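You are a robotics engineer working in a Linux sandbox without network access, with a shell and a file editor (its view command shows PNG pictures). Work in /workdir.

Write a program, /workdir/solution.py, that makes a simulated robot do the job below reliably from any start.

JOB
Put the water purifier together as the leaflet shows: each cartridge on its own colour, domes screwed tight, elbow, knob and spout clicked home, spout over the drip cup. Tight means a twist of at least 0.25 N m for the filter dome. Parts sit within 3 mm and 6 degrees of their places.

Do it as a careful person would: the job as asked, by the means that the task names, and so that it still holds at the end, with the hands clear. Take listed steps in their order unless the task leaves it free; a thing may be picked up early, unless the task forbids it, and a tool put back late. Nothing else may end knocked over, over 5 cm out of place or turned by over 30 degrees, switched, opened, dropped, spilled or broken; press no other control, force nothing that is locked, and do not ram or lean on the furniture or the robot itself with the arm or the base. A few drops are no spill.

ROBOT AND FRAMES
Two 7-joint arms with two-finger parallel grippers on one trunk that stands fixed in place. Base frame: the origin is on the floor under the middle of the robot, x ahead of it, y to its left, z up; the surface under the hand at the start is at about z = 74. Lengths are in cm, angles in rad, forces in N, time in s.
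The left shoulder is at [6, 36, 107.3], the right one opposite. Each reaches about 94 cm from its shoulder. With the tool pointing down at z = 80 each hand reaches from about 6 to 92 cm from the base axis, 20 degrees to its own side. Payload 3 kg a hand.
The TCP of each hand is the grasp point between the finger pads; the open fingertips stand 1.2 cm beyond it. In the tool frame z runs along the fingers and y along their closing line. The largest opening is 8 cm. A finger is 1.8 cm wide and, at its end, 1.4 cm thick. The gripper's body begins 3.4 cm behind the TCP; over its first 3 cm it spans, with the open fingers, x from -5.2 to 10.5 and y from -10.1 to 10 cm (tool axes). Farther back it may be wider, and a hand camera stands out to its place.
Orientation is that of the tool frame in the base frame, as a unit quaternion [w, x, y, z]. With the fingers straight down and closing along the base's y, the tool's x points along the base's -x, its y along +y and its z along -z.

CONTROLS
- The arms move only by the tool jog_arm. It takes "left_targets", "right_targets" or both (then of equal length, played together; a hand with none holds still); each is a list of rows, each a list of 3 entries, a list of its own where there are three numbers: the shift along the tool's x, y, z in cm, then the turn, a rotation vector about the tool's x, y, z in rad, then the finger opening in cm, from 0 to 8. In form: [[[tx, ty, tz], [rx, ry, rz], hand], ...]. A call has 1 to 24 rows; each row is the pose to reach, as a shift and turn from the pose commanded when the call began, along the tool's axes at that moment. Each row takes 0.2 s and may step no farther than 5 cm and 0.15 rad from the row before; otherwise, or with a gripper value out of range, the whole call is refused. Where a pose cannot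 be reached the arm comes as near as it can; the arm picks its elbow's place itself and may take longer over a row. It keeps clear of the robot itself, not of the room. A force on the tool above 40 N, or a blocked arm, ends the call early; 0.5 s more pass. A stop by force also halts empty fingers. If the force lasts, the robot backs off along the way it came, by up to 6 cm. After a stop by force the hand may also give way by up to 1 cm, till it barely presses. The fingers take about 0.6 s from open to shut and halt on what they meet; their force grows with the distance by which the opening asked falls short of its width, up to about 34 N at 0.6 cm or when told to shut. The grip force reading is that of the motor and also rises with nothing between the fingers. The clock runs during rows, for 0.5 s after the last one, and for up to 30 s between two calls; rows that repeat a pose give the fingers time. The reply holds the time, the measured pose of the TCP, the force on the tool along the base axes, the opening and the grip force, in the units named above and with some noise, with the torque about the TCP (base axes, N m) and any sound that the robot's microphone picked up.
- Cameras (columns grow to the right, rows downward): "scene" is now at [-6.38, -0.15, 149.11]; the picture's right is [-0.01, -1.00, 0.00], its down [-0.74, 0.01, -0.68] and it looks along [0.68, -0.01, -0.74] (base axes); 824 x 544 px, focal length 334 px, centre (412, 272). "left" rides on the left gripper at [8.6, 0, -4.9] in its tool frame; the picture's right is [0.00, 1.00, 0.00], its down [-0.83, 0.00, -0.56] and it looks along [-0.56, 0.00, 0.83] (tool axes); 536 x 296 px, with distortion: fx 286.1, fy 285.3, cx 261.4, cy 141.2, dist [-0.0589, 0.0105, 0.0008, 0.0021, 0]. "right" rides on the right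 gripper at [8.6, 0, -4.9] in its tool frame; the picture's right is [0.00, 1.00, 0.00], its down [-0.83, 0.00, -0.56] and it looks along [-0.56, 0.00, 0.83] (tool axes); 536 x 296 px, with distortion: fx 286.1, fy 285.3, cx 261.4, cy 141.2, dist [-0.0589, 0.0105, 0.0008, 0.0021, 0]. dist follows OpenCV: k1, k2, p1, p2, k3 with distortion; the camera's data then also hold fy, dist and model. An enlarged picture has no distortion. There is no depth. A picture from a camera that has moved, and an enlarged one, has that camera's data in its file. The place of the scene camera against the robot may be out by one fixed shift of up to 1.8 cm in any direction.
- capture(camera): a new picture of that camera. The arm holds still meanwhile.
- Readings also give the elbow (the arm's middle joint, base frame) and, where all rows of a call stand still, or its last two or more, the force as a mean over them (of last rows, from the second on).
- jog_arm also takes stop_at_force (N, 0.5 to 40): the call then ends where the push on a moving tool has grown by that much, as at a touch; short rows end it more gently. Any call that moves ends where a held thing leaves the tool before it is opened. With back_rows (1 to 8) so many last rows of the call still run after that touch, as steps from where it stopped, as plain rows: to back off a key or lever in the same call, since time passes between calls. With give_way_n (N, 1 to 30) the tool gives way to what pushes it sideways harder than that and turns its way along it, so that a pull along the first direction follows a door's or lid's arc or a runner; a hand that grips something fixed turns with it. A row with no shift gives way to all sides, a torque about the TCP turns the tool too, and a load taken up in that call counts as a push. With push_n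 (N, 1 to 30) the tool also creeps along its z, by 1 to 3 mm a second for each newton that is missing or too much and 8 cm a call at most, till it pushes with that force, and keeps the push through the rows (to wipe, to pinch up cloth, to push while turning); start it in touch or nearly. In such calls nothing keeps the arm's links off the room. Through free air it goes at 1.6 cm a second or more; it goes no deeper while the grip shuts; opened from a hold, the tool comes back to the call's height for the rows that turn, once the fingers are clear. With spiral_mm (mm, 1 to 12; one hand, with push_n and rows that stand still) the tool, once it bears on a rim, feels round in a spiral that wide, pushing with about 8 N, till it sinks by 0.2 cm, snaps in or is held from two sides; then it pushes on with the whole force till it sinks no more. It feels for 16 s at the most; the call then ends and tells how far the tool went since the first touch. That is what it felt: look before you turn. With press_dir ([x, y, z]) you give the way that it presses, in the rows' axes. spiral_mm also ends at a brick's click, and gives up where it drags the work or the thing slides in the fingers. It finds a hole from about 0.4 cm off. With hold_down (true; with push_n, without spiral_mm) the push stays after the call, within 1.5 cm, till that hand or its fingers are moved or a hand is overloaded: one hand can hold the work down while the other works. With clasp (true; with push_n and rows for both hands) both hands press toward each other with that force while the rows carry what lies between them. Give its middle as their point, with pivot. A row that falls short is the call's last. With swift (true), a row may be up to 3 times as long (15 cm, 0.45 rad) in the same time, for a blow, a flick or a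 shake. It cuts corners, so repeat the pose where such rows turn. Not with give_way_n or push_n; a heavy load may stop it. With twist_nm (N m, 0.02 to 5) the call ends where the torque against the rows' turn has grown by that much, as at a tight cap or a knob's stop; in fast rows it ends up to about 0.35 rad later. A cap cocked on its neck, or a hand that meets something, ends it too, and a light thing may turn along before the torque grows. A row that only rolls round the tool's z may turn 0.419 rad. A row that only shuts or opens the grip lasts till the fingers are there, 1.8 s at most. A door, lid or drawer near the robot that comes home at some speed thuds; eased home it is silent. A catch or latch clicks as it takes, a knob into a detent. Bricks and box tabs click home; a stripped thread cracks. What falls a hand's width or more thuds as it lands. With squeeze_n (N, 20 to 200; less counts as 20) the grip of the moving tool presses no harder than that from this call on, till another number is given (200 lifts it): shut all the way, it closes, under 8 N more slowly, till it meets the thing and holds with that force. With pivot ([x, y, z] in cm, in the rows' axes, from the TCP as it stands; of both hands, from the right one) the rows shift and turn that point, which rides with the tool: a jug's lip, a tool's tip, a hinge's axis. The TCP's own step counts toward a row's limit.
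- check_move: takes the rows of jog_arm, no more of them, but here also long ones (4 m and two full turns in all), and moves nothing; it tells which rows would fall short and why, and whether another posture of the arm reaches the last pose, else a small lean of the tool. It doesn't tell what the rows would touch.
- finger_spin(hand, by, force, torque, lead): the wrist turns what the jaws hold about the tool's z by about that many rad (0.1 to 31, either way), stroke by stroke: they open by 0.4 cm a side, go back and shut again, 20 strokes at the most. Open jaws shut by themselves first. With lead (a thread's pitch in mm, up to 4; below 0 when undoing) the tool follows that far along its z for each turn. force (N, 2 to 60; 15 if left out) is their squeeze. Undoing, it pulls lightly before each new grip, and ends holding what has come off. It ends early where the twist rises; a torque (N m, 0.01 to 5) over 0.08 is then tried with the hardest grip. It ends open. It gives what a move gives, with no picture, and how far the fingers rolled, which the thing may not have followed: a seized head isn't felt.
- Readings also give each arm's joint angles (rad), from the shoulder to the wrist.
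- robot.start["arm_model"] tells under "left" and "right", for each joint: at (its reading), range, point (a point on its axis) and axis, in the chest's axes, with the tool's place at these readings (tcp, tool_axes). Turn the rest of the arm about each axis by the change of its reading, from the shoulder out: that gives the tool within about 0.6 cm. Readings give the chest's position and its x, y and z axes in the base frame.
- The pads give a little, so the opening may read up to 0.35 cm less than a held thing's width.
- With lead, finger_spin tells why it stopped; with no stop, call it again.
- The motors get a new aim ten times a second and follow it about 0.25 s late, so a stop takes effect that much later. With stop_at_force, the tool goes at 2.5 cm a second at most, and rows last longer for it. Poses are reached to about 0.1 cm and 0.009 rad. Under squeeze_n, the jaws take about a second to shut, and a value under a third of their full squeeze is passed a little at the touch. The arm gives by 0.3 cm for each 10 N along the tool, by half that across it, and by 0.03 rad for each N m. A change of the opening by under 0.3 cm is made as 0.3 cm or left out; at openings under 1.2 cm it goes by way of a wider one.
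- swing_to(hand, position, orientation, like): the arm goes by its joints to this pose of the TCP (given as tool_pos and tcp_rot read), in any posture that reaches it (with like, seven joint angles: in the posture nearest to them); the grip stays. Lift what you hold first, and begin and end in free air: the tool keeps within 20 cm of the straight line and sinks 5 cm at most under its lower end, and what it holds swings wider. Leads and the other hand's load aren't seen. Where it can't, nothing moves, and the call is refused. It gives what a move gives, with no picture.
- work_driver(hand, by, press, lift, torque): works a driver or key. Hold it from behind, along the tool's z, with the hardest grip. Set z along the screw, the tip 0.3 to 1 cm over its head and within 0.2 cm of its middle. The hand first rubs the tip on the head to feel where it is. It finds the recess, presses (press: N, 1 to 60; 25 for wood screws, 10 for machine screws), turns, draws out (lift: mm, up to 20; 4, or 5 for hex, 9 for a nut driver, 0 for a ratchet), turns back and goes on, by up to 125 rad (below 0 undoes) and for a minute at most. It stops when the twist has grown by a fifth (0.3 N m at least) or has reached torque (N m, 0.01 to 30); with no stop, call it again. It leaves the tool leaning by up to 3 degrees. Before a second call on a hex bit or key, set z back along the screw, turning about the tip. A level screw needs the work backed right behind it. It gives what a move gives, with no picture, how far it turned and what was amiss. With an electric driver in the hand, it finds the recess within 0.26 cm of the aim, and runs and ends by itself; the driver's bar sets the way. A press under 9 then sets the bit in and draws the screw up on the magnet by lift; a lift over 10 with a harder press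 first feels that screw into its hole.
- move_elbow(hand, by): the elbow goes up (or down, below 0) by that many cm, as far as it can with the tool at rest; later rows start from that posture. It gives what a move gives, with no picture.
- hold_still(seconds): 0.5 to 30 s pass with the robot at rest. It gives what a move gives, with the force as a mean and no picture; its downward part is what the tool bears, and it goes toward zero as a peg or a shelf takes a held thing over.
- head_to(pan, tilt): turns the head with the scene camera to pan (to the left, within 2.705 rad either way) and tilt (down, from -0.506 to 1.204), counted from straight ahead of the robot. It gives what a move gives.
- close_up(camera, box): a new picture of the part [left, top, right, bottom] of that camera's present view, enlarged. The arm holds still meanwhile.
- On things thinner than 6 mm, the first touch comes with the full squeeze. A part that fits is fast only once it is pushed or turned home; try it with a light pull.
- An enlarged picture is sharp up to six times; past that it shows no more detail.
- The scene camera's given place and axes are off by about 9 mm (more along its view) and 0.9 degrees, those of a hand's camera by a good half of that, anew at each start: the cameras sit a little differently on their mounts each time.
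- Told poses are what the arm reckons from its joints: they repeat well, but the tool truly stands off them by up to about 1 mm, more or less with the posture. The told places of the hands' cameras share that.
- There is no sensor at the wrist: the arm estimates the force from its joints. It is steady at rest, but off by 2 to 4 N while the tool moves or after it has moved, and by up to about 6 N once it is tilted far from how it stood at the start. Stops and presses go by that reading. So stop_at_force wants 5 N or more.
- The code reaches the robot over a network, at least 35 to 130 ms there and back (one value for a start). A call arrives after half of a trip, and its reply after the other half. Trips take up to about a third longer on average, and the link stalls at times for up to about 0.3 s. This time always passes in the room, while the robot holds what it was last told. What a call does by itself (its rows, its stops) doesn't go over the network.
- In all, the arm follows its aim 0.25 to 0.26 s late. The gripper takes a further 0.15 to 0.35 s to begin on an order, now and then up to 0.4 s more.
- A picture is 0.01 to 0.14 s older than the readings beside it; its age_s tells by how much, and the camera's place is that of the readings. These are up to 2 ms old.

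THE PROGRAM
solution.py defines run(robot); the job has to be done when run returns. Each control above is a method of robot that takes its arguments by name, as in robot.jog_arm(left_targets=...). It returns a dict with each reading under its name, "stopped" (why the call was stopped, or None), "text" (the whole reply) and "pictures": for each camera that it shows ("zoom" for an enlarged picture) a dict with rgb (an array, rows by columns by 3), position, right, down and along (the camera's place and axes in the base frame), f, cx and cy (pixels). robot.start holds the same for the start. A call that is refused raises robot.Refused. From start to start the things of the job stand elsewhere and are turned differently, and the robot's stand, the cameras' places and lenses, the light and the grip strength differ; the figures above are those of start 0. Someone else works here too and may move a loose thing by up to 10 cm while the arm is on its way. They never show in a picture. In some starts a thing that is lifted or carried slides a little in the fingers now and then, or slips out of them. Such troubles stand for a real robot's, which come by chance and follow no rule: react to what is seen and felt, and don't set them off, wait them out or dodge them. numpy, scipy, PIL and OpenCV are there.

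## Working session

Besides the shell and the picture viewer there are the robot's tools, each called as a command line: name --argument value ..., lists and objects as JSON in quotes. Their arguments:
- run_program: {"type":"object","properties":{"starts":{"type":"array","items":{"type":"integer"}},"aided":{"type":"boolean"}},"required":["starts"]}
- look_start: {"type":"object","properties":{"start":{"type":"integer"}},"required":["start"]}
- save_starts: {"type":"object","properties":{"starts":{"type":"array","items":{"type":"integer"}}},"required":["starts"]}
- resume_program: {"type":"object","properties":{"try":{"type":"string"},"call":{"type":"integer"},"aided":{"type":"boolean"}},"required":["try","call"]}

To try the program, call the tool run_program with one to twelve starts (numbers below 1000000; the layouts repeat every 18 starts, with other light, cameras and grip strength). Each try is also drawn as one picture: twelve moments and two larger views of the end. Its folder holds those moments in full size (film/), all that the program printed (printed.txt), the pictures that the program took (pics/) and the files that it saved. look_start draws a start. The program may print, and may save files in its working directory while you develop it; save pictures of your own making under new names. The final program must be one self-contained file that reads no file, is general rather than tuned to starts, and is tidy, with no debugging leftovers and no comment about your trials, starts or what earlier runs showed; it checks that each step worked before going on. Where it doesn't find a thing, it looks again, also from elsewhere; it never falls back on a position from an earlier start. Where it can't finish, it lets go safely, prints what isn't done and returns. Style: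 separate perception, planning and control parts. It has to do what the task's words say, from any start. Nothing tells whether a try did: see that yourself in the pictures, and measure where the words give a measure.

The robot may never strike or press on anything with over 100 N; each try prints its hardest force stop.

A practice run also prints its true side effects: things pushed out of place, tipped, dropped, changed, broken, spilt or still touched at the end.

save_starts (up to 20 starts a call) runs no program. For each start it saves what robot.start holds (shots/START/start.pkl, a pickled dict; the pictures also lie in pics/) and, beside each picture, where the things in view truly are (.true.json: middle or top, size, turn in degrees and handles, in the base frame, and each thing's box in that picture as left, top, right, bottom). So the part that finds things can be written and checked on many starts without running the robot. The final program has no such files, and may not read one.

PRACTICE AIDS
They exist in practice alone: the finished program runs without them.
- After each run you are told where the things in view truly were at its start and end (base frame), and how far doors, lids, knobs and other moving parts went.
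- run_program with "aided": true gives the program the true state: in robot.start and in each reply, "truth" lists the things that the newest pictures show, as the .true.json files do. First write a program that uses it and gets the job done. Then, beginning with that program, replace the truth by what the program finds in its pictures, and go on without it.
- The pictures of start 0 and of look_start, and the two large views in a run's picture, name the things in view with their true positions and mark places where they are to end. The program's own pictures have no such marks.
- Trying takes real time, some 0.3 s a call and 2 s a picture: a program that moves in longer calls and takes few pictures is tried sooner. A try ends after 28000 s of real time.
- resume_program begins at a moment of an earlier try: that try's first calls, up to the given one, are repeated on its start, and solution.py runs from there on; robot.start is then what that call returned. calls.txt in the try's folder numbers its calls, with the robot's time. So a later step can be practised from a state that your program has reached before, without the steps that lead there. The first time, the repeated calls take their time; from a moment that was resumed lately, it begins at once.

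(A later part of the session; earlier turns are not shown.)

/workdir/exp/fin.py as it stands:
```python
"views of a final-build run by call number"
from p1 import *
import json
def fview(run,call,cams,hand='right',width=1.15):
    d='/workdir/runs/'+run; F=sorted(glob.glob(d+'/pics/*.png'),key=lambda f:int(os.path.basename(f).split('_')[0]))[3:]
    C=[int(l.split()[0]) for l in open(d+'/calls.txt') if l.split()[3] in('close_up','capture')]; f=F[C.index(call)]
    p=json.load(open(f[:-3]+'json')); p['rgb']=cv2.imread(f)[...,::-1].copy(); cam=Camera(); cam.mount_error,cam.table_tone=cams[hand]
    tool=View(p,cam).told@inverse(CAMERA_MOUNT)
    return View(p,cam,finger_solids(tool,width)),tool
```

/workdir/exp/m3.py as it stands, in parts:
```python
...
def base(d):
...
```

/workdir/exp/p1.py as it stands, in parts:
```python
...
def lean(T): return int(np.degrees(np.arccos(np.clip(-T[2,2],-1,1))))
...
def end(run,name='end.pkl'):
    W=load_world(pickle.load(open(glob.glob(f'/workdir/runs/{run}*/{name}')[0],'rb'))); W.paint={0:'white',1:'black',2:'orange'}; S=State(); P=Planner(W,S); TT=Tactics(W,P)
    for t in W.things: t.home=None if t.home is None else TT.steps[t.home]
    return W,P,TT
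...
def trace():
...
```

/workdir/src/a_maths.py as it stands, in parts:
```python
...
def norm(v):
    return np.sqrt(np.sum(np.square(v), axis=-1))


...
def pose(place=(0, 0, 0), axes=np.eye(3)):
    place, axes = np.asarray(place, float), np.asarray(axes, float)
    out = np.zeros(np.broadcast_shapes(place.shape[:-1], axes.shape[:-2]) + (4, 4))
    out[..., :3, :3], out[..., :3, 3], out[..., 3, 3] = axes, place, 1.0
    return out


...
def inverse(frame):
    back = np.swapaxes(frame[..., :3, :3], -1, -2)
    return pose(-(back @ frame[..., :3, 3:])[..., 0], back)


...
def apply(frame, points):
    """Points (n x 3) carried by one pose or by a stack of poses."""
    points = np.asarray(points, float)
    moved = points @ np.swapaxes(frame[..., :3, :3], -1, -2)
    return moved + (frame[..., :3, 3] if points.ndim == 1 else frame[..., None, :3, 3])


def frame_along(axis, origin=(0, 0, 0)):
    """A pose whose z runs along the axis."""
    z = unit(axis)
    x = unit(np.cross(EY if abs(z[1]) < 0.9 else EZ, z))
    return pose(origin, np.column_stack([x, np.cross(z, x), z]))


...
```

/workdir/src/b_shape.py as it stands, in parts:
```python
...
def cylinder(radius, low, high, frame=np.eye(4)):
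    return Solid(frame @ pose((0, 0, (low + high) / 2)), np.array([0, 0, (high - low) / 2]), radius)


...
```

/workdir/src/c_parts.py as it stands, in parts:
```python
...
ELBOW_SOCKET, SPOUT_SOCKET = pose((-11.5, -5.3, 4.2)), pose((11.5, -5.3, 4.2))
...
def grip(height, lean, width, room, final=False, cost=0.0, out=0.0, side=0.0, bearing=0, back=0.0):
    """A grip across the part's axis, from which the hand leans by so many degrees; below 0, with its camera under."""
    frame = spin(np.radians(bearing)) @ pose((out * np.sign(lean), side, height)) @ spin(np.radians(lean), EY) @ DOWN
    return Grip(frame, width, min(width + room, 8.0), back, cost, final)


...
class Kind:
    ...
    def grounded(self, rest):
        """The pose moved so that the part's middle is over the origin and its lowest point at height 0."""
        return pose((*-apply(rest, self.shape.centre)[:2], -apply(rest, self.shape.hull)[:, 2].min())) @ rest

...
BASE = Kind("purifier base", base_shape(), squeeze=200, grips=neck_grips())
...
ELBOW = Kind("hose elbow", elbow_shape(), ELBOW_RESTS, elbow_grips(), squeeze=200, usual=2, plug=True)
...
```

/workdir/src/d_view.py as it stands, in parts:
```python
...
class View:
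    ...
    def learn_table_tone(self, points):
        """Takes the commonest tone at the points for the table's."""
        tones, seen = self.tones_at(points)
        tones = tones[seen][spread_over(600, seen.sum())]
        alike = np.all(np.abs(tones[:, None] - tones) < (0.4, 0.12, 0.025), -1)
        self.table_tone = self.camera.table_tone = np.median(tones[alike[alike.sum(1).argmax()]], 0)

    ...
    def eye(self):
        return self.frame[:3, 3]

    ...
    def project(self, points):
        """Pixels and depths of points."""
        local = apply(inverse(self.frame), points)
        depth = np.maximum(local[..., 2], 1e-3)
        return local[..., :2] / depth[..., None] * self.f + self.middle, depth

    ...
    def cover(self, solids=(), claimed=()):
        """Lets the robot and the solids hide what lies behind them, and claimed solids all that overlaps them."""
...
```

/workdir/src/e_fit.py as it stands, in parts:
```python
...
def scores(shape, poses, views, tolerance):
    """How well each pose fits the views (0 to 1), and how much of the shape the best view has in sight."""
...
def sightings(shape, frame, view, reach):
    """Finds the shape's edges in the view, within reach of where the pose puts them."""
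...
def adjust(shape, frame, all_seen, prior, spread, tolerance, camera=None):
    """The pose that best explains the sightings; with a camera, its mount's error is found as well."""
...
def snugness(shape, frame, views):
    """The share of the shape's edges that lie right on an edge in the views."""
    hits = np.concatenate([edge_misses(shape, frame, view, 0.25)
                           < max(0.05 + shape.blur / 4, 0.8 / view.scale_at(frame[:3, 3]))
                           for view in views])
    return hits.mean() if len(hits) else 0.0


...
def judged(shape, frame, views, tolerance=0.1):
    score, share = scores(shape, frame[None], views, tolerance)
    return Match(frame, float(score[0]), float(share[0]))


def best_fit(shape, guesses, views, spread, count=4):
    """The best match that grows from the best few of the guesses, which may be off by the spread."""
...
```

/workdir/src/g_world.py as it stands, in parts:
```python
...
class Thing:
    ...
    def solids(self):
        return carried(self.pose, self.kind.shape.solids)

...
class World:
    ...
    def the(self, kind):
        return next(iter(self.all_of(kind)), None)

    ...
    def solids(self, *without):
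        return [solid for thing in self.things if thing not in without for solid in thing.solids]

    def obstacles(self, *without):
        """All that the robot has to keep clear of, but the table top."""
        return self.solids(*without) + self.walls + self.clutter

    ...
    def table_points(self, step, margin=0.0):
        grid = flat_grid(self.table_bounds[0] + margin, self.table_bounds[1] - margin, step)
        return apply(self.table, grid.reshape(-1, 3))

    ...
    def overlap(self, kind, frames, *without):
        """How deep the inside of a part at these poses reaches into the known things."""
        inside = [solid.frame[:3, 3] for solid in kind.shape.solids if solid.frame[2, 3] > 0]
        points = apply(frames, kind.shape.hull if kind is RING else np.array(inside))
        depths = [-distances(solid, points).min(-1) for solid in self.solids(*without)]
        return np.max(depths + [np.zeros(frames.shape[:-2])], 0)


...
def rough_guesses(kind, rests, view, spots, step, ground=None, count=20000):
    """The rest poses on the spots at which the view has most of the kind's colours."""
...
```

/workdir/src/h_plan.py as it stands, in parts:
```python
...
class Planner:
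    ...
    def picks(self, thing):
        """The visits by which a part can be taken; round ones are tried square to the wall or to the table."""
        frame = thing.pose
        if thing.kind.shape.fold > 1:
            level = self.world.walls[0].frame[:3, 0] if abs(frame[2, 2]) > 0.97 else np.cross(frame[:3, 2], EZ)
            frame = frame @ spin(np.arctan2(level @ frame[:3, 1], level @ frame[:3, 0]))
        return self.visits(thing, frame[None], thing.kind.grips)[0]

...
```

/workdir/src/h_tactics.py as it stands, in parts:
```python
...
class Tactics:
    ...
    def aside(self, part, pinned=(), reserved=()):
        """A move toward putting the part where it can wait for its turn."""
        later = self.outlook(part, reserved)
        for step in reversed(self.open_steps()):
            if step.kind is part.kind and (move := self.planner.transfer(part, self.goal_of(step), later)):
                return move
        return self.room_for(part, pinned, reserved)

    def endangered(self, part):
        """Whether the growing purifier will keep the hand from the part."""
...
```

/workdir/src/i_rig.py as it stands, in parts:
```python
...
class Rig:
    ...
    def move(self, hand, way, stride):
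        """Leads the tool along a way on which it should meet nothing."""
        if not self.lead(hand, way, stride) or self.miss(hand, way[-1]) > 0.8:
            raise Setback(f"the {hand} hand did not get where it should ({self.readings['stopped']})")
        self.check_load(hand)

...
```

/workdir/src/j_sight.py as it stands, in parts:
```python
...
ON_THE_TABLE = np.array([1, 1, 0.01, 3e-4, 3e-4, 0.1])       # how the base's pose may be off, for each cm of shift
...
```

View /workdir/pics/s241.png

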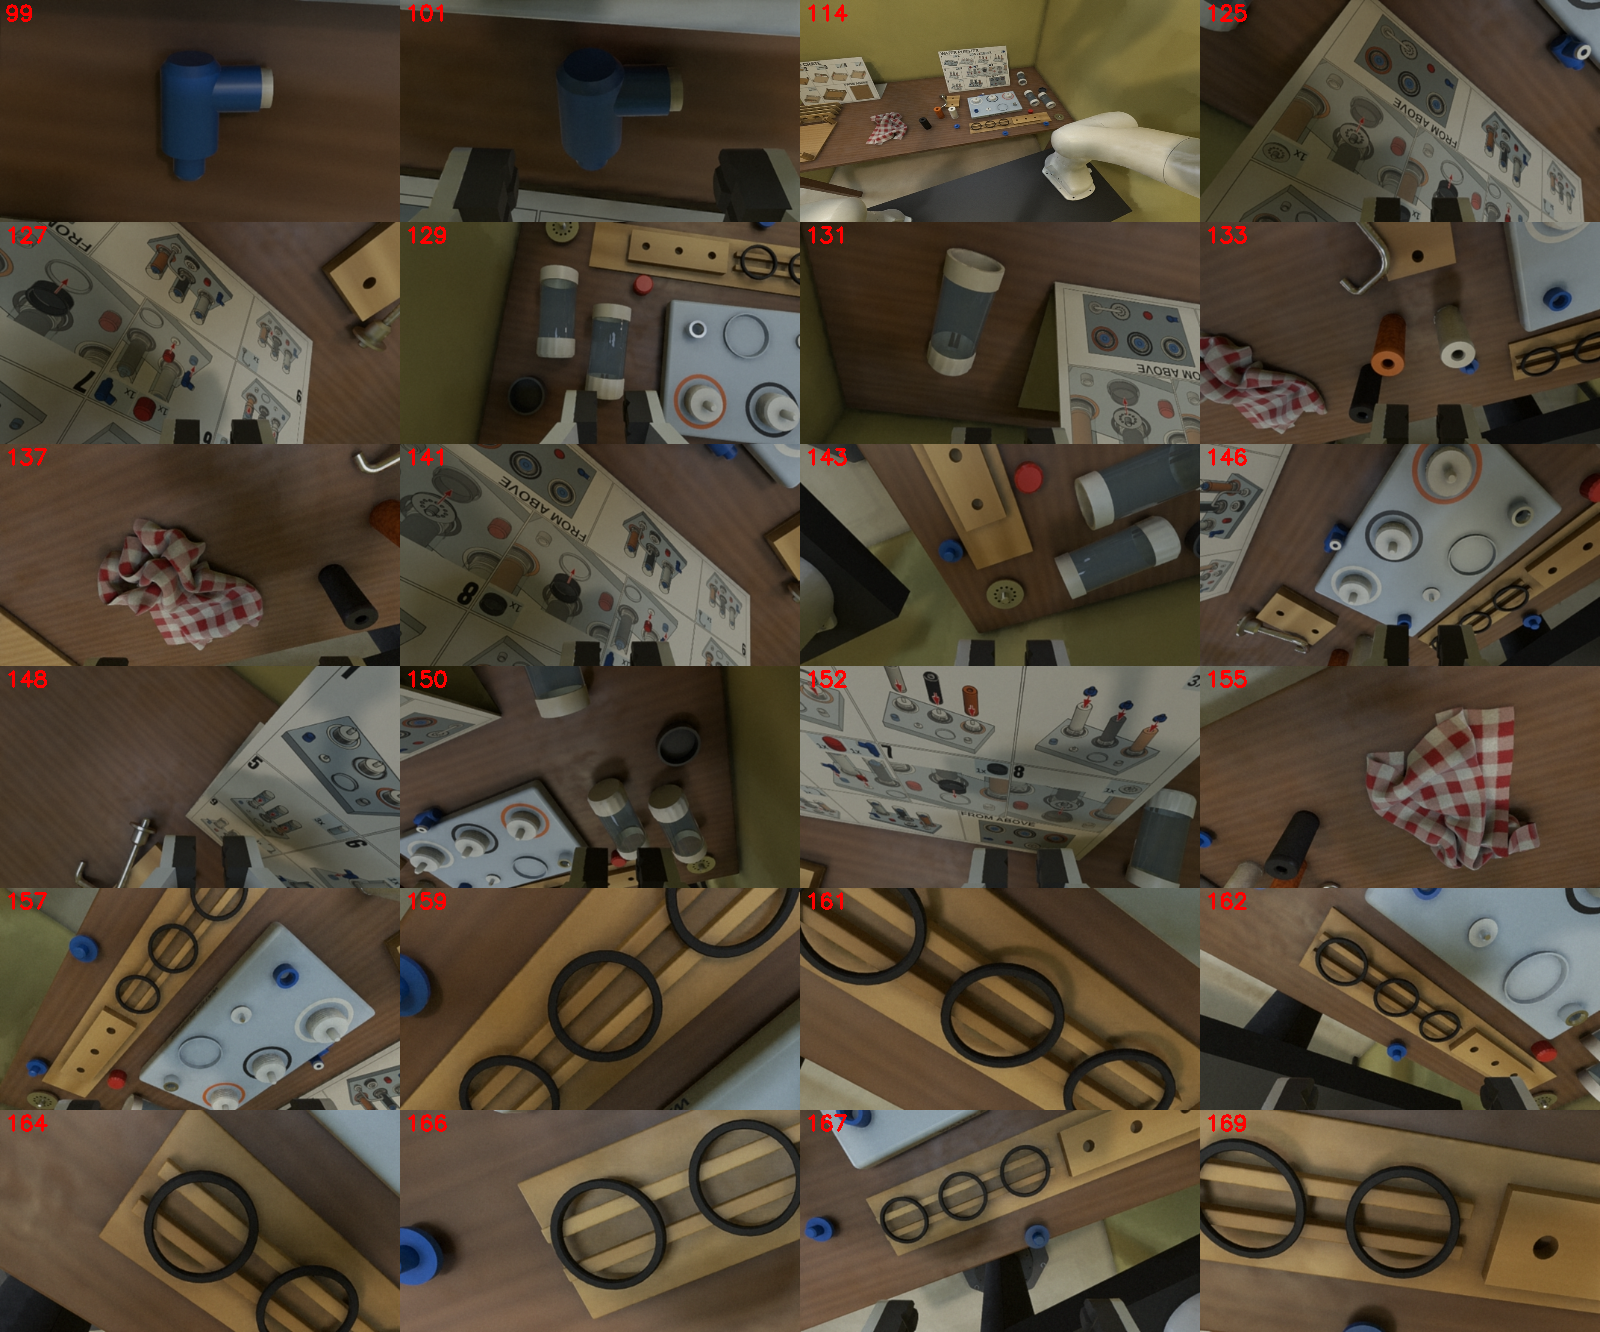

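```bash
cd /workdir && sed -n 1,278p src/c_parts.py | grep -v '^$' | sed -n 1,250p
```

```text
# ======================================================================================
# The kit: what its parts look like, how they come to rest and how they can be gripped
# ======================================================================================
# Places on the purifier's base, from the middle of its footprint: x to the right, y to the back.
DECK = 2.8
NECKS = [pose((x, 4.5, 4.6)) for x in (-10, 0, 10)]
ELBOW_SOCKET, SPOUT_SOCKET = pose((-11.5, -5.3, 4.2)), pose((11.5, -5.3, 4.2))
KNOB_STEM, CUP_RIM = pose((-4.5, -5.3, 3.2)), pose((4.0, -5.3, DECK))
PAINT_RADII = (3.1, 3.7)
BOARD_HOLES = [pose((x, 0, 1.75)) for x in (14.8, 20.0, 25.2)]
BLOCK_HOLES = [pose((0, y, 2.17)) for y in (-3.35, 3.35)]
RING_RADIUS, RING_WALL = 2.55, 0.52
CARTRIDGE_HEIGHT, DOME_HEIGHT, CUP_HEIGHT, GRID_STEP = 8.5, 12.4, 1.8, 0.6
DOME_SINK = 1.3                           # how far a dome goes down its neck
THREAD, LEAD = 0.92, 0.3 / (2 * np.pi)    # how much of that it is screwed, and how much for each radian
def base_shape():
    shape = Shape(blur=0.15).box((-14.85, -9.35, 0), (14.85, 9.35, DECK), "deck", sharp=False)
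    solids = [cuboid((-15, -9.5, 0), (15, 9.5, DECK - 0.2))]
    for neck in NECKS:
        for radius in PAINT_RADII:
            shape.circle(radius, -1.78, neck)
        shape.lathe([(2.27, -1.8), (2.27, -0.2), (2.1, 0), (0, 0)], None, neck, soft=(0, 1))
        shape.lathe([(0.55, 0), (0.55, 1.2), (0.3, 1.6), (0, 1.6)], None, neck, soft=(0, 1))
        solids += [cylinder(2.27, -1.8, 0, neck), cylinder(0.55, 0, 1.6, neck)]
    for socket in (ELBOW_SOCKET, SPOUT_SOCKET):
        shape.lathe([(1.2, -1.4), (1.2, 0), (0.85, 0), (0.62, -0.3), (0.62, -1.4)], None, socket, soft=(3, 4))
        solids.append(cylinder(1.2, -1.4, 0, socket))
    shape.lathe([(1.3, -0.4), (1.3, 0), (0.4, 0), (0.4, 0.9), (0.25, 1.1), (0, 1.1)], None, KNOB_STEM, soft=(2, 3))
    shape.lathe([(3.2, 0), (3.2, 0.5), (3.0, 0.5), (2.8, 0)], None, CUP_RIM, soft=(0, 3))
    return shape.finish(*solids, cylinder(1.3, -0.4, 0, KNOB_STEM), cylinder(0.4, 0, 1.1, KNOB_STEM),
                        cylinder(3.2, 0, 0.5, CUP_RIM))
def holed(shape, holes):
    for hole in holes:
        shape.circle(0.65, 0, hole)
    return shape.finish()
def board_shape():
    shape = Shape().box((-11.2, -4, 0), (33.8, 4, 0.6), "wood").box((12.3, -2.5, 0), (27.6, 2.5, 1.75), "wood")
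    for y in (-1.1, 1.1):
        shape.box((-10.7, y - 0.35, 0), (10.7, y + 0.35, 1.5))
    return holed(shape, BOARD_HOLES)
def ring_shape():
    angles = np.linspace(0, 2 * np.pi, 9)
    profile = [(RING_RADIUS + RING_WALL / 2 * np.cos(a), RING_WALL / 2 * (1 + np.sin(a))) for a in angles]
    shape = Shape(ROUND).lathe(profile, soft=(1, 2, 3, 5, 6, 7, 8))
    around = np.linspace(0, 2 * np.pi, SKIN_COUNT, endpoint=False)
    shape.add_skin(RING_RADIUS * np.column_stack([np.cos(around), np.sin(around), 0 * around]) + 0.5 * EZ, "black")
    return shape.finish(cylinder(RING_RADIUS + RING_WALL / 2, 0, RING_WALL))
def cartridge_shape(end_colour, side_colour):
    top = CARTRIDGE_HEIGHT
    shape = Shape(ROUND).lathe([(1.85, 0), (1.85, top - 0.1)], side_colour, soft=(1,))
    shape.lathe([(1.85, top - 0.1), (1.77, top), (0.78, top)], end_colour, soft=(0,))
    shape.lathe([(1.85, 0), (0.78, 0)], end_colour, soft=(0,))
    shape.lathe([(0.78, top), (0.62, top - 0.25), (0.62, 0.25), (0.78, 0)], soft=(0, 1, 2, 3))
    return shape.finish(cylinder(1.85, 0, top))
def stopper_shape():
    profile = [(0, -1), (0.4, -1), (0.56, -0.8), (0.56, 0), (1.5, 0), (1.5, 0.4), (0.65, 0.4), (0.65, 1.5),
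               (0.52, 1.65), (0, 1.65)]
    return Shape(ROUND).lathe(profile, "blue", soft=(2,)).finish(
        cylinder(0.45, -1, 0), cylinder(1.5, 0, 0.4), cylinder(0.62, 0.4, 1.62))
def dome_shape():
    shape = Shape(ROUND).lathe([(2.3, 1.8), (2.3, 0), (2.79, 0), (2.79, 1.8), (2.3, 1.8)], "white", soft=(4,))
    shape.lathe([(2.5, 1.8), (2.5, 9.86)], "glass", soft=(0, 1), opaque=False)
    shape.lathe([(0, 9.86), (2.71, 9.86), (2.71, 12.0), (2.41, DOME_HEIGHT), (0, DOME_HEIGHT)], "white", soft=(2,))
    return shape.finish(cylinder(2.77, 0, DOME_HEIGHT))
def knob_shape():
    shape = Shape(ROUND).lathe([(0.42, 1.2), (0.42, 0), (1.46, 0), (1.46, 1.75), (1.17, 1.95), (0, 1.95)], "red",
                              soft=(0, 3))
    return shape.finish(cylinder(1.46, 0, 1.95))
def elbow_shape():
    outlet = frame_along(EX, (0, 0, 2.2))
    shape = Shape().lathe([(0, -1.2), (0.45, -1.2), (0.59, -0.9), (0.59, 0), (1.05, 0), (1.05, 3.03), (0.8, 3.3),
                           (0, 3.3)], "blue", soft=(2,))
    shape.lathe([(0.8, 0.7), (0.8, 2.4), (0.67, 2.4)], "blue", outlet, soft=(0, 2))
    shape.lathe([(0.67, 2.4), (0.67, 2.8), (0, 2.8)], "white", outlet, soft=(0,))
    return shape.finish(cylinder(0.55, -1.2, 0), cylinder(1.05, 0, 3.3), cylinder(0.78, 0, 2.8, outlet))
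def cup_shape():
    profile = [(0, 0), (2.7, 0), (2.7, CUP_HEIGHT), (2.4, CUP_HEIGHT), (2.4, 0.4), (0, 0.4)]
    return Shape(ROUND).lathe(profile, "slate").finish(cylinder(2.7, 0, CUP_HEIGHT))
def grid_shape():
    profile = [(0, 0), (2.3, 0), (2.3, GRID_STEP), (2.7, GRID_STEP), (2.7, 0.9), (0.6, 0.9), (0.6, 2.0), (0.48, 2.15),
               (0, 2.15)]
    shape = Shape(12).lathe(profile, "metal", soft=(1, 2, 5, 6))
    for frame, z in itertools.product(spin(np.arange(12) * np.pi / 6), (0, 0.9)):
        shape.circle(0.22, z, frame @ pose((1.47, 0, 0)))
    return shape.finish(cylinder(2.3, 0, GRID_STEP), cylinder(2.7, GRID_STEP, 0.9), cylinder(0.6, 0.9, 2.15))
def spout_shape():
    shape = Shape(blur=0.3).lathe([(0, -1.2), (0.4, -1.2), (0.55, -0.9), (0.55, 0), (2.1, 0), (2.1, 0.32), (1.15, 0.32),
                           (1.15, 2.23), (0.9, 2.43), (0, 2.43)], "metal", soft=(2, 3, 6, 7))
    rise = [(1.95 * (1 - np.cos(a)), 0, 8.55 + 1.95 * np.sin(a)) for a in np.radians([0, 30, 60, 90])]
    fall = [(6.26 + 1.24 * np.sin(a), 0, 9.26 + 1.24 * np.cos(a)) for a in np.radians([0, 45, 90])]
    line = np.array([(0, 0, 2.43), *rise, *fall, (7.5, 0, 8.15)])
    solids = [cylinder(0.5, -1.2, 0), cylinder(2.1, 0, 0.32), cylinder(1.15, 0.32, 2.43)]
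    for index, (start, end) in enumerate(zip(line, line[1:])):
        frame, length = frame_along(end - start, start), norm(end - start)
        shape.lathe([(0.45, 0), (0.45, length)], "metal", frame, soft=(0,) if index == len(line) - 2 else (0, 1))
        solids.append(cylinder(0.45, 0, length, frame))
    return shape.finish(*solids)
# A grip: the tool's pose on the part, the width held, the opening to come and go with, how far the hand
# backs off along its fingers before it rises, how much it is disliked, and whether it may put the part home.
Grip = namedtuple("Grip", "frame width opening back cost final")
SHUT = Grip(np.eye(4), 0.0, 0.0, 0.0, 0.0, False)
DOWN = pose(axes=np.diag([-1.0, 1.0, -1.0]))
def grip(height, lean, width, room, final=False, cost=0.0, out=0.0, side=0.0, bearing=0, back=0.0):
    """A grip across the part's axis, from which the hand leans by so many degrees; below 0, with its camera under."""
    frame = spin(np.radians(bearing)) @ pose((out * np.sign(lean), side, height)) @ spin(np.radians(lean), EY) @ DOWN
    return Grip(frame, width, min(width + room, 8.0), back, cost, final)
def top_grips(heights, width, room, most=25):
    """Grips from above; heights gives the TCP's height for each lean."""
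    return [grip(height, sign * lean, width, room, lean <= most, back=1.5 * (lean > 15))
            for lean, height in heights.items() for sign in ((1, -1) if lean else (1,))]
def side_grips(height, leans, width, room, **rest):
    return [grip(height, sign * lean, width, room, **rest) for lean in leans for sign in (1, -1)]
def shallow_grips(widths):
    """Grips with the very fingertips on a lying cylinder, for a hand that has to tip away from a wall."""
    return [each for height, width in widths.items()
            for each in side_grips(height, (50, 70, 90, 110, 130), width, 1.1, out=0.75, back=3.0, cost=2.5)]
def lying_grips(rest, point, across, width, height):
    """Grips from above, only for moving a part that lies so: across a point of it, with the TCP that high over it."""
    side = unit((rest[:3, :3] @ across) * (1, 1, 0))
    place = inverse(rest) @ pose(apply(rest, np.array(point, float)), np.column_stack([np.cross(side, EZ), side, EZ]))
    grips = [grip(height + 0.008 * abs(lean), lean, width, 1.3, cost=1.5, bearing=bearing)
             for bearing in (0, 180) for lean in (0, -22, 25, 45)]
    return [each._replace(frame=place @ each.frame) for each in grips]
def rim_grips(tilts, height, width):
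    """Grips for turning a low round part that lies so tilted: across it at that height, with the pads' corners."""
    grips = []
    for tilt, bearing, lean in itertools.product(tilts, (0, 180), (-26, 0, 30, 55)):
        frame = pose(height * EZ) @ tilted(-tilt) @ tilted(bearing, EZ) @ tilted(lean) @ DOWN
        frame = frame @ pose((0.45 * np.sign(lean), 0, -0.7))
        grips += [Grip(frame, width, width + 1.4, 0.0, 1.5, False)] * (tilt < 180 or not bearing)
    return grips
def tilted(degrees, axis=EY):
    return spin(np.radians(degrees), axis)
class Kind:
    """A kind of part: its shape, the ways it lies on a flat top, and its grips."""
    def __init__(self, name, shape, rests=(np.eye(4),), grips=(), squeeze=20, usual=1, flops=(), plug=False,
                 reversible=False, slack=0.0):
        self.name, self.shape, self.grips, self.squeeze = name, shape, list(grips), squeeze
        self.slack = slack                                                # how far the fingers may graze its support
        self.plug = plug                                                  # it can stand in a hole
        self.rests = [self.grounded(rest) for rest in rests]
        self.usual_rests = self.rests[:usual]                             # the others come about only by a fall
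        self.flops = [(self.grounded(tilted(tilt)), self.rests[index])    # let go so tilted, it tips into that rest
                      for tilt, index in dict(flops).items()]
        self.symmetries = spin(np.arange(24 if shape.fold > 1 else 1) * np.pi / 12)
        if reversible:
            self.symmetries = np.vstack([self.symmetries, pose(2 * shape.centre) @ tilted(180) @ self.symmetries])
    def grounded(self, rest):
        """The pose moved so that the part's middle is over the origin and its lowest point at height 0."""
        return pose((*-apply(rest, self.shape.centre)[:2], -apply(rest, self.shape.hull)[:, 2].min())) @ rest
    def headings(self, rest, step):
        """The turns about the vertical that make a rest pose look different."""
        fold = self.shape.fold if abs(rest[2, 2]) > 0.999 else 1
        return spin(np.arange(0, 2 * np.pi / fold - 1e-6, step))
def cartridge_kind(colour, side_colour):
    grips = top_grips({0: 7.3, 20: 7.3}, 3.7, 2.0) + side_grips(6.6, (45, 60, 90), 3.7, 2.0, cost=0.3)
    grips += side_grips(7.8, (35, 50, 65), 3.7, 1.0, cost=2.5) + shallow_grips({7.4: 3.7, 4.25: 3.7})
    return Kind(f"{colour} cartridge", cartridge_shape(colour, side_colour), [tilted(0), tilted(90)], grips,
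                reversible=True)
def elbow_grips():
    grips = []
    for (bearing, side), shy in itertools.product(((90, -0.875), (-90, 0.875)), (0, 0.3)):
        place = dict(width=3.85, room=1.4, bearing=bearing, side=side)
        grips += [grip(2.6, 0, final=True, **place)] * (not shy)
        grips += [grip(2.3, lean, out=0.7 + shy, final=lean in (-38, -45), cost=0.5 + 3 * shy, **place)
                  for lean in (65, 45, -38, -45, -55)]
        grips += [grip(2.2, lean, out=0.6 + shy, cost=3 * shy, **place) for lean in (90, -90, 115, -70)]
    for lying in ELBOW_RESTS:
        grips += lying_grips(lying, (2.15, 0, 2.2), EZ, 1.6, 0.35) + lying_grips(lying, (0, 0, 0.35), EX, 2.1, 0.35)
        grips += lying_grips(lying, (0, 0, 1.05), EZ, 4.5, 0.35)
    return grips
def spout_grips():
    grips = []
    for bearing in (0, 180):
        grips.append(Grip(pose((0.3, 0, 9.3)) @ tilted(bearing, EZ) @ DOWN, 0.9, 3.0, 0.0, 0.0, True))
        grips += [grip(4.6, lean, 0.9, 2.2, out=0.3, bearing=bearing + 90, back=4.0)
                  for lean in (-45, -55, -65, 70, 100, -100, 125)]
    for lying in SPOUT_RESTS:
        grips += lying_grips(lying, (3.4, 0, 10.5), EZ, 0.9, 0.9) + lying_grips(lying, (0, 0, 7.2), EX, 0.9, 0.5)
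        grips += lying_grips(lying, (0, 0, 1.45), EX, 2.3, 0.1)
    return grips
def neck_grips():
    """Grips on the base's middle neck; drawn by an outer one, the base would only turn."""
    grips = [grip(0.1, lean, 4.5, 2.0, bearing=bearing) for bearing in range(0, 360, 30) for lean in (0, -20, 20)]
    return [each._replace(frame=NECKS[1] @ each.frame) for each in grips]
ELBOW_RESTS = [tilted(90 * side, EX) @ tilted(-5 * side, EZ) for side in (1, -1)]
SPOUT_RESTS = [tilted(99, EX), tilted(-99, EX)]
RING_PERCHES = [pose((aside - RING_RADIUS, 0, 0)) @ tilted(tilt) @ pose(RING_RADIUS * EX)
                for aside in (0.4, 0.9, 1.5) for tilt in (0, 10, 20)]
BASE = Kind("purifier base", base_shape(), squeeze=200, grips=neck_grips())
BOARD = Kind("board", board_shape())
BLOCK = Kind("block", holed(Shape().box((-4, -5.5, 0), (4, 5.5, 2.17), "wood"), BLOCK_HOLES))
LEAFLET = Kind("leaflet", Shape().box((-21, 0, -0.3), (21, 30, 0), "white").finish(), [tilted(60, EX)])
RING = Kind("sealing ring", ring_shape(), squeeze=200, slack=0.6,
            grips=[grip(1.5 if lean else 1.27, lean, 0.45, 0.85, not lean, 3.0 * bool(lean), -0.2, side)
                   for side in (RING_RADIUS, -RING_RADIUS) for lean in (0, -22, 22)])
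CARTRIDGES = {colour: cartridge_kind(colour, side)
              for colour, side in (("white", "felt"), ("black", "black"), ("orange", "orange"))}
STOPPER = Kind("stopper", stopper_shape(), [tilted(0), tilted(43), tilted(127), tilted(180)],
               top_grips({0: 1.75, 20: 1.98, 40: 2.0}, 1.3, 1.5, most=40)
               + side_grips(0.2, (82, 97, 112, 135), 3.0, 1.6, out=0.35, cost=0.5) + rim_grips((127, 180), 0.2, 3.0),
               squeeze=200, usual=3, flops={62: 1, 72: 1, 140: 2})
DOME = Kind("filter dome", dome_shape(), [tilted(0), tilted(90.3), tilted(180)],
            top_grips({0: 11.1, 20: 11.1}, 5.4, 2.0, most=0) + side_grips(10.9, (35, 45, 60), 5.4, 2.0)
            + side_grips(6.0, (65, 90, 115, 130), 5.0, 2.2, cost=0.5) + side_grips(1.2, (135,), 5.6, 2.0, cost=0.5)
            + side_grips(10.9, (75, 90, 115), 5.4, 1.6, cost=1.5) + side_grips(1.0, (65, 90, 115), 5.6, 1.6, cost=1.5)
            + side_grips(3.5, (90,), 5.0, 1.6, cost=1.0) + side_grips(8.3, (90,), 5.0, 1.6, cost=1.0)
            + shallow_grips({0.9: 5.6, 3.0: 5.0, 8.7: 5.0, 11.2: 5.4}),
            squeeze=200, usual=2)
KNOB = Kind("knob", knob_shape(), [tilted(0), tilted(90), tilted(180)],
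            top_grips({0: 1.45, 12: 1.6, 25: 1.7, 45: 1.7}, 2.9, 1.6) + rim_grips((90, 180), 0.75, 2.9)
            + lying_grips(tilted(90), (0, 0, 0.98), EZ, 1.95, 0.5), squeeze=200, flops={20: 0, 35: 0, 110: 1})
ELBOW = Kind("hose elbow", elbow_shape(), ELBOW_RESTS, elbow_grips(), squeeze=200, usual=2, plug=True)
CUP = Kind("drip cup", cup_shape(), [tilted(0), tilted(90), tilted(180)],
           top_grips({0: 1.95, 12: 2.1, 25: 2.2, 45: 1.7}, 5.4, 1.6) + rim_grips((90, 180), 0.65, 5.4),
           flops={25: 0, 45: 0, 95: 1})
GRID = Kind("drip grid", grid_shape(), [tilted(0), tilted(151)],
            top_grips({0: 2.45, 12: 2.62, 25: 2.7, 45: 2.55}, 1.2, 1.8) + rim_grips((151,), 0.75, 5.4),
            squeeze=200, flops={62: 0, 74: 0})
SPOUT = Kind("spout", spout_shape(), SPOUT_RESTS, spout_grips(), squeeze=200, usual=2, plug=True)
BARE_METAL = (GRID, SPOUT)                # they have no colour of their own to be told by
KIT = [*CARTRIDGES.values(), *[DOME] * 3, *[RING] * 3, ELBOW, *[STOPPER] * 3, KNOB, CUP, GRID, SPOUT]
```

```bash
cd /workdir && sed -n 1,150p src/e_fit.py; cat exp/data.py | head -30; sed -n 50,70p exp/p1.py
```

```text
# ======================================================================================
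# Perception: matching shapes to pictures
# ======================================================================================

# Lowest and highest brightness, warmth and greenness of each colour, counted from the table's.
TONE_RANGES = {
    "white": ((0.25, -0.6, 0.06), (3.0, -0.1, 0.2)),
    "black": ((-5.0, -0.7, 0.04), (-0.42, 0.15, 0.2)),
    "slate": ((-5.0, -0.7, 0.04), (0.3, 0.15, 0.2)),
    "orange": ((-2.0, 0.5, -0.22), (1.0, 3.0, 0.04)),
    "blue": ((-2.0, -4.0, 0.08), (0.7, -0.9, 1.0)),
    "red": ((-2.0, 0.3, -1.0), (0.7, 2.0, -0.26)),
    "deck": ((0.3, -0.8, 0.08), (1.2, -0.48, 0.2)),
    "wood": ((-0.1, 0.0, 0.055), (0.7, 0.6, 0.13)),
    "metal": ((-2.0, -0.6, 0.08), (2.0, 0.3, 0.3)),
    "glass": ((-0.6, -0.65, 0.06), (0.5, -0.15, 0.25)),
    "felt": ((-0.25, -0.52, 0.06), (0.85, 0.05, 0.15)),
    "table": ((-0.9, -0.2, -0.05), (0.35, 0.3, 0.025)),
}
TONE_LOW, TONE_HIGH = (np.array([TONE_RANGES[colour][end] for colour in COLOURS], np.float32) for end in (0, 1))
SHEEN = np.float32([{"metal": 0.7, "glass": 0.5, "white": 0.2}.get(colour, 0) for colour in COLOURS])   # takes any tone
TONE_SLACK = np.array([0.25, 0.12, 0.035], np.float32)

GROUPS = np.r_[np.arange(0, EDGE_COUNT + 1, 16), EDGE_COUNT + SKIN_COUNT, EDGE_COUNT + SKIN_COUNT + HALO_COUNT]

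Match = namedtuple("Match", "pose score share")       # share: how much of the shape was in sight
Sightings = namedtuple("Sightings", "view points planes weights")
RANDOM = np.random.default_rng(0)


def likeness(view, tones, colours):
    """How well tones from the view fit colours (given by their numbers), from 0 to 1."""
    tones = tones - view.table_tone
    outside = np.maximum(TONE_LOW[colours] - tones, tones - TONE_HIGH[colours]) / TONE_SLACK
    return np.clip(1 - np.maximum(np.maximum(outside[..., 0], outside[..., 1]), outside[..., 2]), 0, 1)


def evidence(shape, poses, view, tolerance):
    """For each pose the support by each sector of the edges, by skin and by halo, and how much of each is seen."""
    template, poses = shape.as_seen(poses, view.eye)
    local = (inverse(view.frame) @ poses).astype(np.float32)
    points = local[:, :3, :3] @ template.points + local[:, :3, 3:]
    tangents = local[:, :3, :3] @ template.tangents
    depth = np.maximum(points[:, 2], 1e-3)
    flat = points[:, :2] / depth[:, None]
    row, column, seen = view.cells(np.moveaxis(flat, 1, 2) * np.float32(view.f) + view.middle.astype(np.float32), depth)
    run = tangents[:, :2] - flat[:, :, :EDGE_COUNT] * tangents[:, 2:]
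    way = np.round(np.arctan2(run[:, 1], run[:, 0]) * (EDGE_WAYS / np.pi)).astype(np.int32) % EDGE_WAYS
    edges = view.edge_map(np.hypot(tolerance, shape.blur) * view.f / np.median(local[:, 2, 3].clip(5)))
    support = np.empty(seen.shape, np.float32)
    support[:, :EDGE_COUNT] = edges[way, row[:, :EDGE_COUNT], column[:, :EDGE_COUNT]] / np.float32(255)
    support[:, EDGE_COUNT:] = likeness(view, view.tones[row[:, EDGE_COUNT:], column[:, EDGE_COUNT:]], template.colours)
    halo = np.arange(SKIN_COUNT + HALO_COUNT) >= SKIN_COUNT
    support[:, EDGE_COUNT:] = np.maximum(np.abs(support[:, EDGE_COUNT:] - halo), SHEEN[template.colours])
    return np.stack([np.add.reduceat(values, GROUPS[:-1], 1, np.float32) / np.diff(GROUPS)
                     for values in (support * seen, seen)])


def scores(shape, poses, views, tolerance):
    """How well each pose fits the views (0 to 1), and how much of the shape the best view has in sight."""
    total, share = np.zeros((2, len(poses), len(GROUPS) - 1)), np.zeros(len(poses))
    for view, start in itertools.product(views, range(0, len(poses), 2000)):
        some = np.s_[start:start + 2000]
        found = evidence(shape, poses[some], view, tolerance)
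        total[:, some] += found
        share[some] = np.maximum(share[some], found[1, :, :-2].mean(1))
    doubt = 0.08 * len(views) + 0.3 * (1 - share[:, None])
    *sectors, skin, halo = ((total[0] + doubt * (0.3, 0.3, 0.3, 0.3, 0.3, 0.4, 0.7)) / (total[1] + doubt)).T
    edges = np.exp(np.mean(np.log(np.add(sectors, 0.03)), 0)) - 0.03
    return edges * (0.15 + 0.85 * skin) * (0.6 + 0.4 * halo), share


def distinct(shape, poses, values, count, apart):
    """The best poses that differ from each other by that much at some point of the shape."""
    probes = shape.centre + shape.size * np.array([EZ, -EZ] + ([] if shape.fold > 1 else [EX]))
    order = np.argsort(-values)
    marks, chosen = apply(poses[order], probes), []
    while len(order) and len(chosen) < count:
        chosen.append(order[0])
        keep = norm(marks - marks[0]).max(1) > apart
        order, marks = order[keep], marks[keep]
    return poses[chosen]


def climb(shape, poses, views, spread, tolerances, crowd=100):
    """Improves each pose by sampling round it; the spread gives shifts and turns along the base's axes."""
    spread = np.asarray(spread, float)
    centres = apply(poses, shape.centre)[:, None]
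    mean, sigma = np.zeros((len(poses), 1, 6)), np.tile(spread, (len(poses), 1, 1))
    rows, best = np.arange(len(poses))[:, None], np.zeros((len(poses), 1, 6))
    for tolerance in tolerances:
        steps = np.concatenate([best, mean, mean + sigma * RANDOM.normal(size=(len(poses), crowd, 6))], 1)
        tried = nudged(poses[:, None], steps, centres)
        values = scores(shape, tried.reshape(-1, 4, 4), views, tolerance)[0]
        values = values.reshape(steps.shape[:2]) * (1 - 0.004 * np.sum((steps / (spread + 1e-9)) ** 2, -1))
        order = np.argsort(-values, 1)
        elite = steps[rows, order[:, :crowd // 10]]
        best, mean = elite[:, :1], elite.mean(1, keepdims=True)
        sigma = 0.75 * elite.std(1, keepdims=True) + 0.2 * sigma
    return tried[rows[:, 0], order[:, 0]]


def sightings(shape, frame, view, reach):
    """Finds the shape's edges in the view, within reach of where the pose puts them."""
    edges = shape.outline(apply(inverse(frame), view.eye))
    edges = edges[(edges[:, 6] > 0) & view.shows(apply(frame, edges[:, :3]))]
    if len(edges) < 6:
        return Sightings(view, np.zeros((0, 3)), np.zeros((0, 3)), np.zeros(0))
    pixels, depth = view.project(apply(frame, edges[:, :3]))
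    along = unit(view.project(apply(frame, edges[:, :3] + 0.01 * edges[:, 3:6]))[0] - pixels)
    across, scale = along[:, ::-1] * (1, -1), view.f / np.median(depth)
    span = max(2.0, reach * scale)
    offsets, profile = np.arange(-span - 1, span + 1.01, 0.5), 0
    for shift in (-2, -1, 0, 1, 2):
        grid = (pixels[:, None] + offsets[:, None] * across[:, None] + shift * along[:, None]).astype(np.float32)
        profile += cv2.remap(view.contrast, grid[..., 0], grid[..., 1], cv2.INTER_LINEAR, None, cv2.BORDER_REPLICATE)
    slope = norm(profile[:, 2:] - profile[:, :-2]) / 5
    before, crest, after = slope[:, :-2], slope[:, 1:-1], slope[:, 2:]
    merit = np.sqrt(crest) * np.exp(-(offsets[2:-2] / span) ** 2) * ((crest >= after) & (crest > before))
    pick = np.arange(len(edges)), merit.argmax(1)
    fine = 0.25 * (before - after)[pick] / np.minimum((before - 2 * crest + after)[pick], -1e-9)
    found = pixels + (offsets[2:-2][pick[1]] + np.clip(fine, -0.5, 0.5))[:, None] * across
    planes = unit(np.cross(np.column_stack([(found - view.middle) / view.f, np.ones(len(found))]),
                           np.column_stack([along, np.zeros(len(found))])))
    weights = ramp(crest[pick], 0.012, 0.05) * (merit[pick] > 0)
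    return Sightings(view, edges[:, :3], planes, weights / (0.02 + 0.6 / scale) ** 2 * min(1, 50 / len(edges)))


def misses(frame, seen):
    """By how many cm the shape's edges miss the edges that were seen."""
    return np.sum(apply(inverse(seen.view.frame) @ frame, seen.points) * seen.planes, -1)


def offset_of(frame, reference, centre):
    """The shift of the centre and the turn that lead from the reference to the pose."""
    return np.r_[apply(frame, centre) - apply(reference, centre), turn_vector(frame[:3, :3] @ reference[:3, :3].T)]


def misplacement(shape, frame, place):
    """The shift and the turn by which a pose is off a place, leaving out turns that do not matter."""
    return offset_of(unspun(frame, place) if shape.fold > 1 else frame, place, shape.centre)


def adjust(shape, frame, all_seen, prior, spread, tolerance, camera=None):
    """The pose that best explains the sightings; with a camera, its mount's error is found as well."""
    stiffness = 1 / np.maximum(np.r_[spread, camera.mount_spread if camera else np.zeros(6)], 1e-5) ** 2
    for softness in (3, 2, 1, 1):
        centre = apply(frame, shape.centre)
        drift = offset_of(camera.mount_error, np.eye(4), np.zeros(3)) if camera else np.zeros(6)
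        normal, pull = np.diag(stiffness), -stiffness * np.r_[offset_of(frame, prior, shape.centre), drift]
from dev import *
def dataset(n):
    "layout n (0..17): scene picture, tiles, hand pictures, truth list"
    d=glob.glob(f'/workdir/runs/01[34]_start{n+18}')[0]; P=pickle.load(open(d+'/pics.pkl','rb')); T={}
    import json
    al=[t for p in P for t in (p['truth'] or [])]
    for c in ['scene','left','right']: al+=json.load(open(f'/workdir/shots/{n}/pics/000_{c}.true.json'))['things']
    for t in al:
        if not any(k[0]==t['name'] and norm(np.subtract(k[1],t['centre']))<1.5 for k in T): T[(t['name'],tuple(t['centre']))]=t
    return P[0],[p for p in P if p['tag']=='tile'],{p['cam']:p for p in P if p['tag']=='hand'},list(T.values())
def shrink(p,k):
    m=cv2.resize(p['rgb'],None,fx=k,fy=k,interpolation=cv2.INTER_AREA); return dict(p,rgb=m,f=p['f']*k,cx=p['cx']*k,cy=p['cy']*k)
def draw(view,items,k=1,box=None,col=(0,255,0)):
    m=np.clip(view.rgb.astype(float)*200/np.percentile(view.rgb,98),0,255).astype(np.uint8); o=np.zeros(2)
    if box is not None:
        x0,y0,x1,y1=[int(max(0,b)) for b in box]; m=m[y0:y1,x0:x1]; o=np.array([x0,y0])
    m=cv2.resize(m,None,fx=k,fy=k,interpolation=cv2.INTER_CUBIC)
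    for sh,T in items:
        e=sh.outline(apply(inverse(T),view.eye)); uv,d=view.project(apply(T,e[:,:3]))
        for u in uv[(d>1)&(np.abs(uv)<9000).all(1)]: cv2.circle(m,tuple(np.round(((u-o+.5)*k-.5)*4).astype(int)),3,col,-1,cv2.LINE_AA,2)
    return m
_S=pickle.load(open('/workdir/shots/0/start.pkl','rb'))
ARMS={h:Arm(_S['arm_model'][h],pose((0,0,107.3)),EY*(-1 if h=='left' else 1)) for h in HANDS}
def body_of(p,cam):
    out=[]
    for h in HANDS:
        if h==cam: out+=finger_solids(p['tool'][h],p['width'][h])
        elif 'q' in p: out+=ARMS[h].body(p['q'][h],p['width'][h])
    return out
    W=load_world(pickle.load(open(glob.glob(f'/workdir/runs/{run}*/{name}')[0],'rb'))); W.paint={0:'white',1:'black',2:'orange'}; S=State(); P=Planner(W,S); TT=Tactics(W,P)
    for t in W.things: t.home=None if t.home is None else TT.steps[t.home]
    return W,P,TT
def nm(t): return '%s%s'%(t.kind.name[-5:],t.centre[:2].round().astype(int).tolist())
def trace():
    depth=[0]
    for cls,name in ((Tactics,'clearing'),(Tactics,'aside'),(Planner,'transfer'),(Planner,'draws')):
        def wrap(f,name=name):
            def g(self,part,*a,**k):
                t0=time.time(); print('  '*depth[0]+name,nm(part),getattr(a[0],'__name__','') if a else ''); depth[0]+=1; r=f(self,part,*a,**k); depth[0]-=1
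                print('  '*depth[0]+'->',(len(r) if isinstance(r,list) else r and (nm(r.thing),round(r.cost,1))),'%.0fs'%(time.time()-t0)); return r
            g.__name__=name; return g
        setattr(cls,name,wrap(getattr(cls,name)))
if __name__=='__main__':
    for n in eval(sys.argv[1]): test(n,noise=int(sys.argv[2]) if len(sys.argv)>2 else 0)
```

```bash
cd /workdir && cp -r src exp/old/src_ctx16 && grep -n "def best_fit" -A22 src/e_fit.py; grep -n "def spread_over" -A6 src/a_maths.py; grep -n "def frame_along" -A8 src/a_maths.py; cat > exp/e241.py <<'EOF'
from fin import *
run='055_start241'
W,P,TT=end('040_start133','world.pkl')
el=W.the(ELBOW); W.things.remove(el)
def fv(c,hand='right',cal=None):
    v,tool=fview(run,c,{'right':(np.eye(4),None),'left':(np.eye(4),None)},hand,1.3)
    return v
V={c:fv(c) for c in (125,141,146,150,157)}
cam=V[146].camera; base=W.the(BASE)
V[146].cover(claimed=W.solids()).learn_table_tone(W.table_points(0.7,3))
for v in V.values(): v.camera=cam
vs=[V[c].cover(W.obstacles(base)) for c in (146,150,157)]
seen=[]
for v in vs:
    m=best_fit(BASE.shape,base.pose[None],[v],(0.5,0.5,0.5,0.01,0.01,0.02),1); seen.append(sightings(BASE.shape,m.pose,v,0.1))
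W.move(base,adjust(BASE.shape,base.pose,seen,base.pose,ON_THE_TABLE,1.0,cam))
EOF
./exp/t <<'EOF'
from e241 import *
print(base.pose[:3,3],cam.mount_error[:3,3],[judged(BASE.shape,base.pose,[v]).score for v in vs])
n=48; z=np.linspace(-1,1,n)*(1-1/n); a=np.arange(n)*2.39996; downs=np.column_stack([np.sqrt(1-z*z)*np.cos(a),np.sqrt(1-z*z)*np.sin(a),z])
rests=[ELBOW.grounded(inverse(frame_along(d,(0,0,0)))) for d in downs]
ims=[]
for c,view in V.items():
    t0=time.time(); step=.5
    spots=W.table_points(step,-1.0)
    spots = spots[(norm(spots - base.centre) < 70) & (np.abs(view.project(spots)[0] - (view.width / 2, view.height / 2))< (0.6 * view.width, 0.7 * view.height)).all(1)]
    view.cover(W.solids(*W.parts)+W.walls,[s for p in W.parts for s in p.solids]+[cylinder(1.3, -1.4, 0, base.pose @ ELBOW_SOCKET)])
    fr=rough_guesses(ELBOW,rests,view,spots,step); t1=time.time()
    if not len(fr): print(c,'none'); continue
    val=scores(ELBOW.shape,fr,[view],.4)[0]; fr=fr[np.argsort(-val)[:1500]]; fr=fr[W.overlap(ELBOW,fr)<.3]
    m=best_fit(ELBOW.shape,fr,[view],(.25,.25,.1,.2,.2,.2),6)
    print(c,'%.2f %.2f snug %.2f'%(m.score,m.share,snugness(ELBOW.shape,m.pose,[view])),apply(m.pose,ELBOW.shape.centre).round(1),m.pose[:3,0].round(2),m.pose[:3,2].round(2),'%.1f %.1f s'%(t1-t0,time.time()-t1))
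    if c==146:
        m=best_fit(ELBOW.shape,m.pose[None],[V[125],V[146],V[150]],(.25,.25,.25,.2,.2,.2),1); print('multi',m.score,m.pose.round(2)); pickle.dump(m.pose,open('el241.pkl','wb'))
el.pose=pickle.load(open('el241.pkl','rb')); W.things.append(el)
print(len(P.picks(el)),TT.endangered(el)); trace(); m=TT.aside(el); print(m and (m.skill,m.cost,lean(m.visit.tool),m.visit.grip.width,m.berth.rest.round(2)))
EOF
```

```text
203:def best_fit(shape, guesses, views, spread, count=4):
204-    """The best match that grows from the best few of the guesses, which may be off by the spread."""
205-    coarse = max(1.2 * spread[0], 0.15)
206-    values = scores(shape, guesses, views, coarse)[0]
207-    tolerances = np.geomspace(coarse, 0.12, 5 if coarse < 0.6 else 7)
208-    starts = climb(shape, distinct(shape, guesses, values, count, 0.6 + 0.1 * shape.size), views, spread, tolerances)
209-    values = scores(shape, starts, views, 0.12)[0]
210-    fits = [refine(shape, start, views, 1.5 * np.asarray(spread)) for start in starts[values >= 0.8 * values.max()]]
211-    return max((judged(shape, frame, views) for frame in fits), key=lambda match: match.score)
212-
213-
214-def wary_fit(shape, expected, guesses, views, spread, widest):
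215-    """The match near the expected pose, unless one that grows from the guesses fits the edges clearly better."""
216-    starts = distinct(shape, guesses, scores(shape, guesses, views, 0.15)[0], 8, 0.3)
217-    fits = [refine(shape, expected, views, spread)]
218-    fits += [refine(shape, start, views, widest, expected) for start in (expected, *starts)]
219-    worths = [closeness(shape, fit, views) - 0.06 * norm(misplacement(shape, fit, expected) * (1, 1, 1, 5, 5, 5))
220-              for fit in fits]
221-    worths[0] += 0.07
222-    return judged(shape, fits[np.argmax(worths)], views)
80:def frame_along(axis, origin=(0, 0, 0)):
81-    """A pose whose z runs along the axis."""
82-    z = unit(axis)
83-    x = unit(np.cross(EY if abs(z[1]) < 0.9 else EZ, z))
84-    return pose(origin, np.column_stack([x, np.cross(z, x), z]))
85-
86-
87-def nudged(frame, step, centre=None):
88-    """Poses after a shift (first three numbers) and a turn about the centre (last three)."""Traceback (most recent call last):
  File "/workdir/exp/tmp_5f7A.py", line 1, in <module>
    from e241 import *
  File "/workdir/exp/e241.py", line 15, in <module>
    m=best_fit(BASE.shape,base.pose[None],[v],(0.5,0.5,0.5,0.01,0.01,0.02),1); seen.append(sightings(BASE.shape,m.pose,v,0.1))
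  File "/workdir/src/e_fit.py", line 206, in best_fit
    values = scores(shape, guesses, views, coarse)[0]
             ~~~~~~^^^^^^^^^^^^^^^^^^^^^^^^^^^^^^^
  File "/workdir/src/e_fit.py", line 64, in scores
    found = evidence(shape, poses[some], view, tolerance)
  File "/workdir/src/e_fit.py", line 52, in evidence
    support[:, EDGE_COUNT:] = likeness(view, view.tones[row[:, EDGE_COUNT:], column[:, EDGE_COUNT:]], template.colours)
                              ~~~~~~~~^^^^^^^^^^^^^^^^^^^^^^^^^^^^^^^^^^^^^^^^^^^^^^^^^^^^^^^^^^^^^^^^^^^^^^^^^^^^^^^^^
  File "/workdir/src/e_fit.py", line 33, in likeness
    tones = tones - view.table_tone
            ~~~~~~^~~~~~~~~~~~~~~~~
TypeError: unsupported operand type(s) for -: 'float' and 'NoneType'
```

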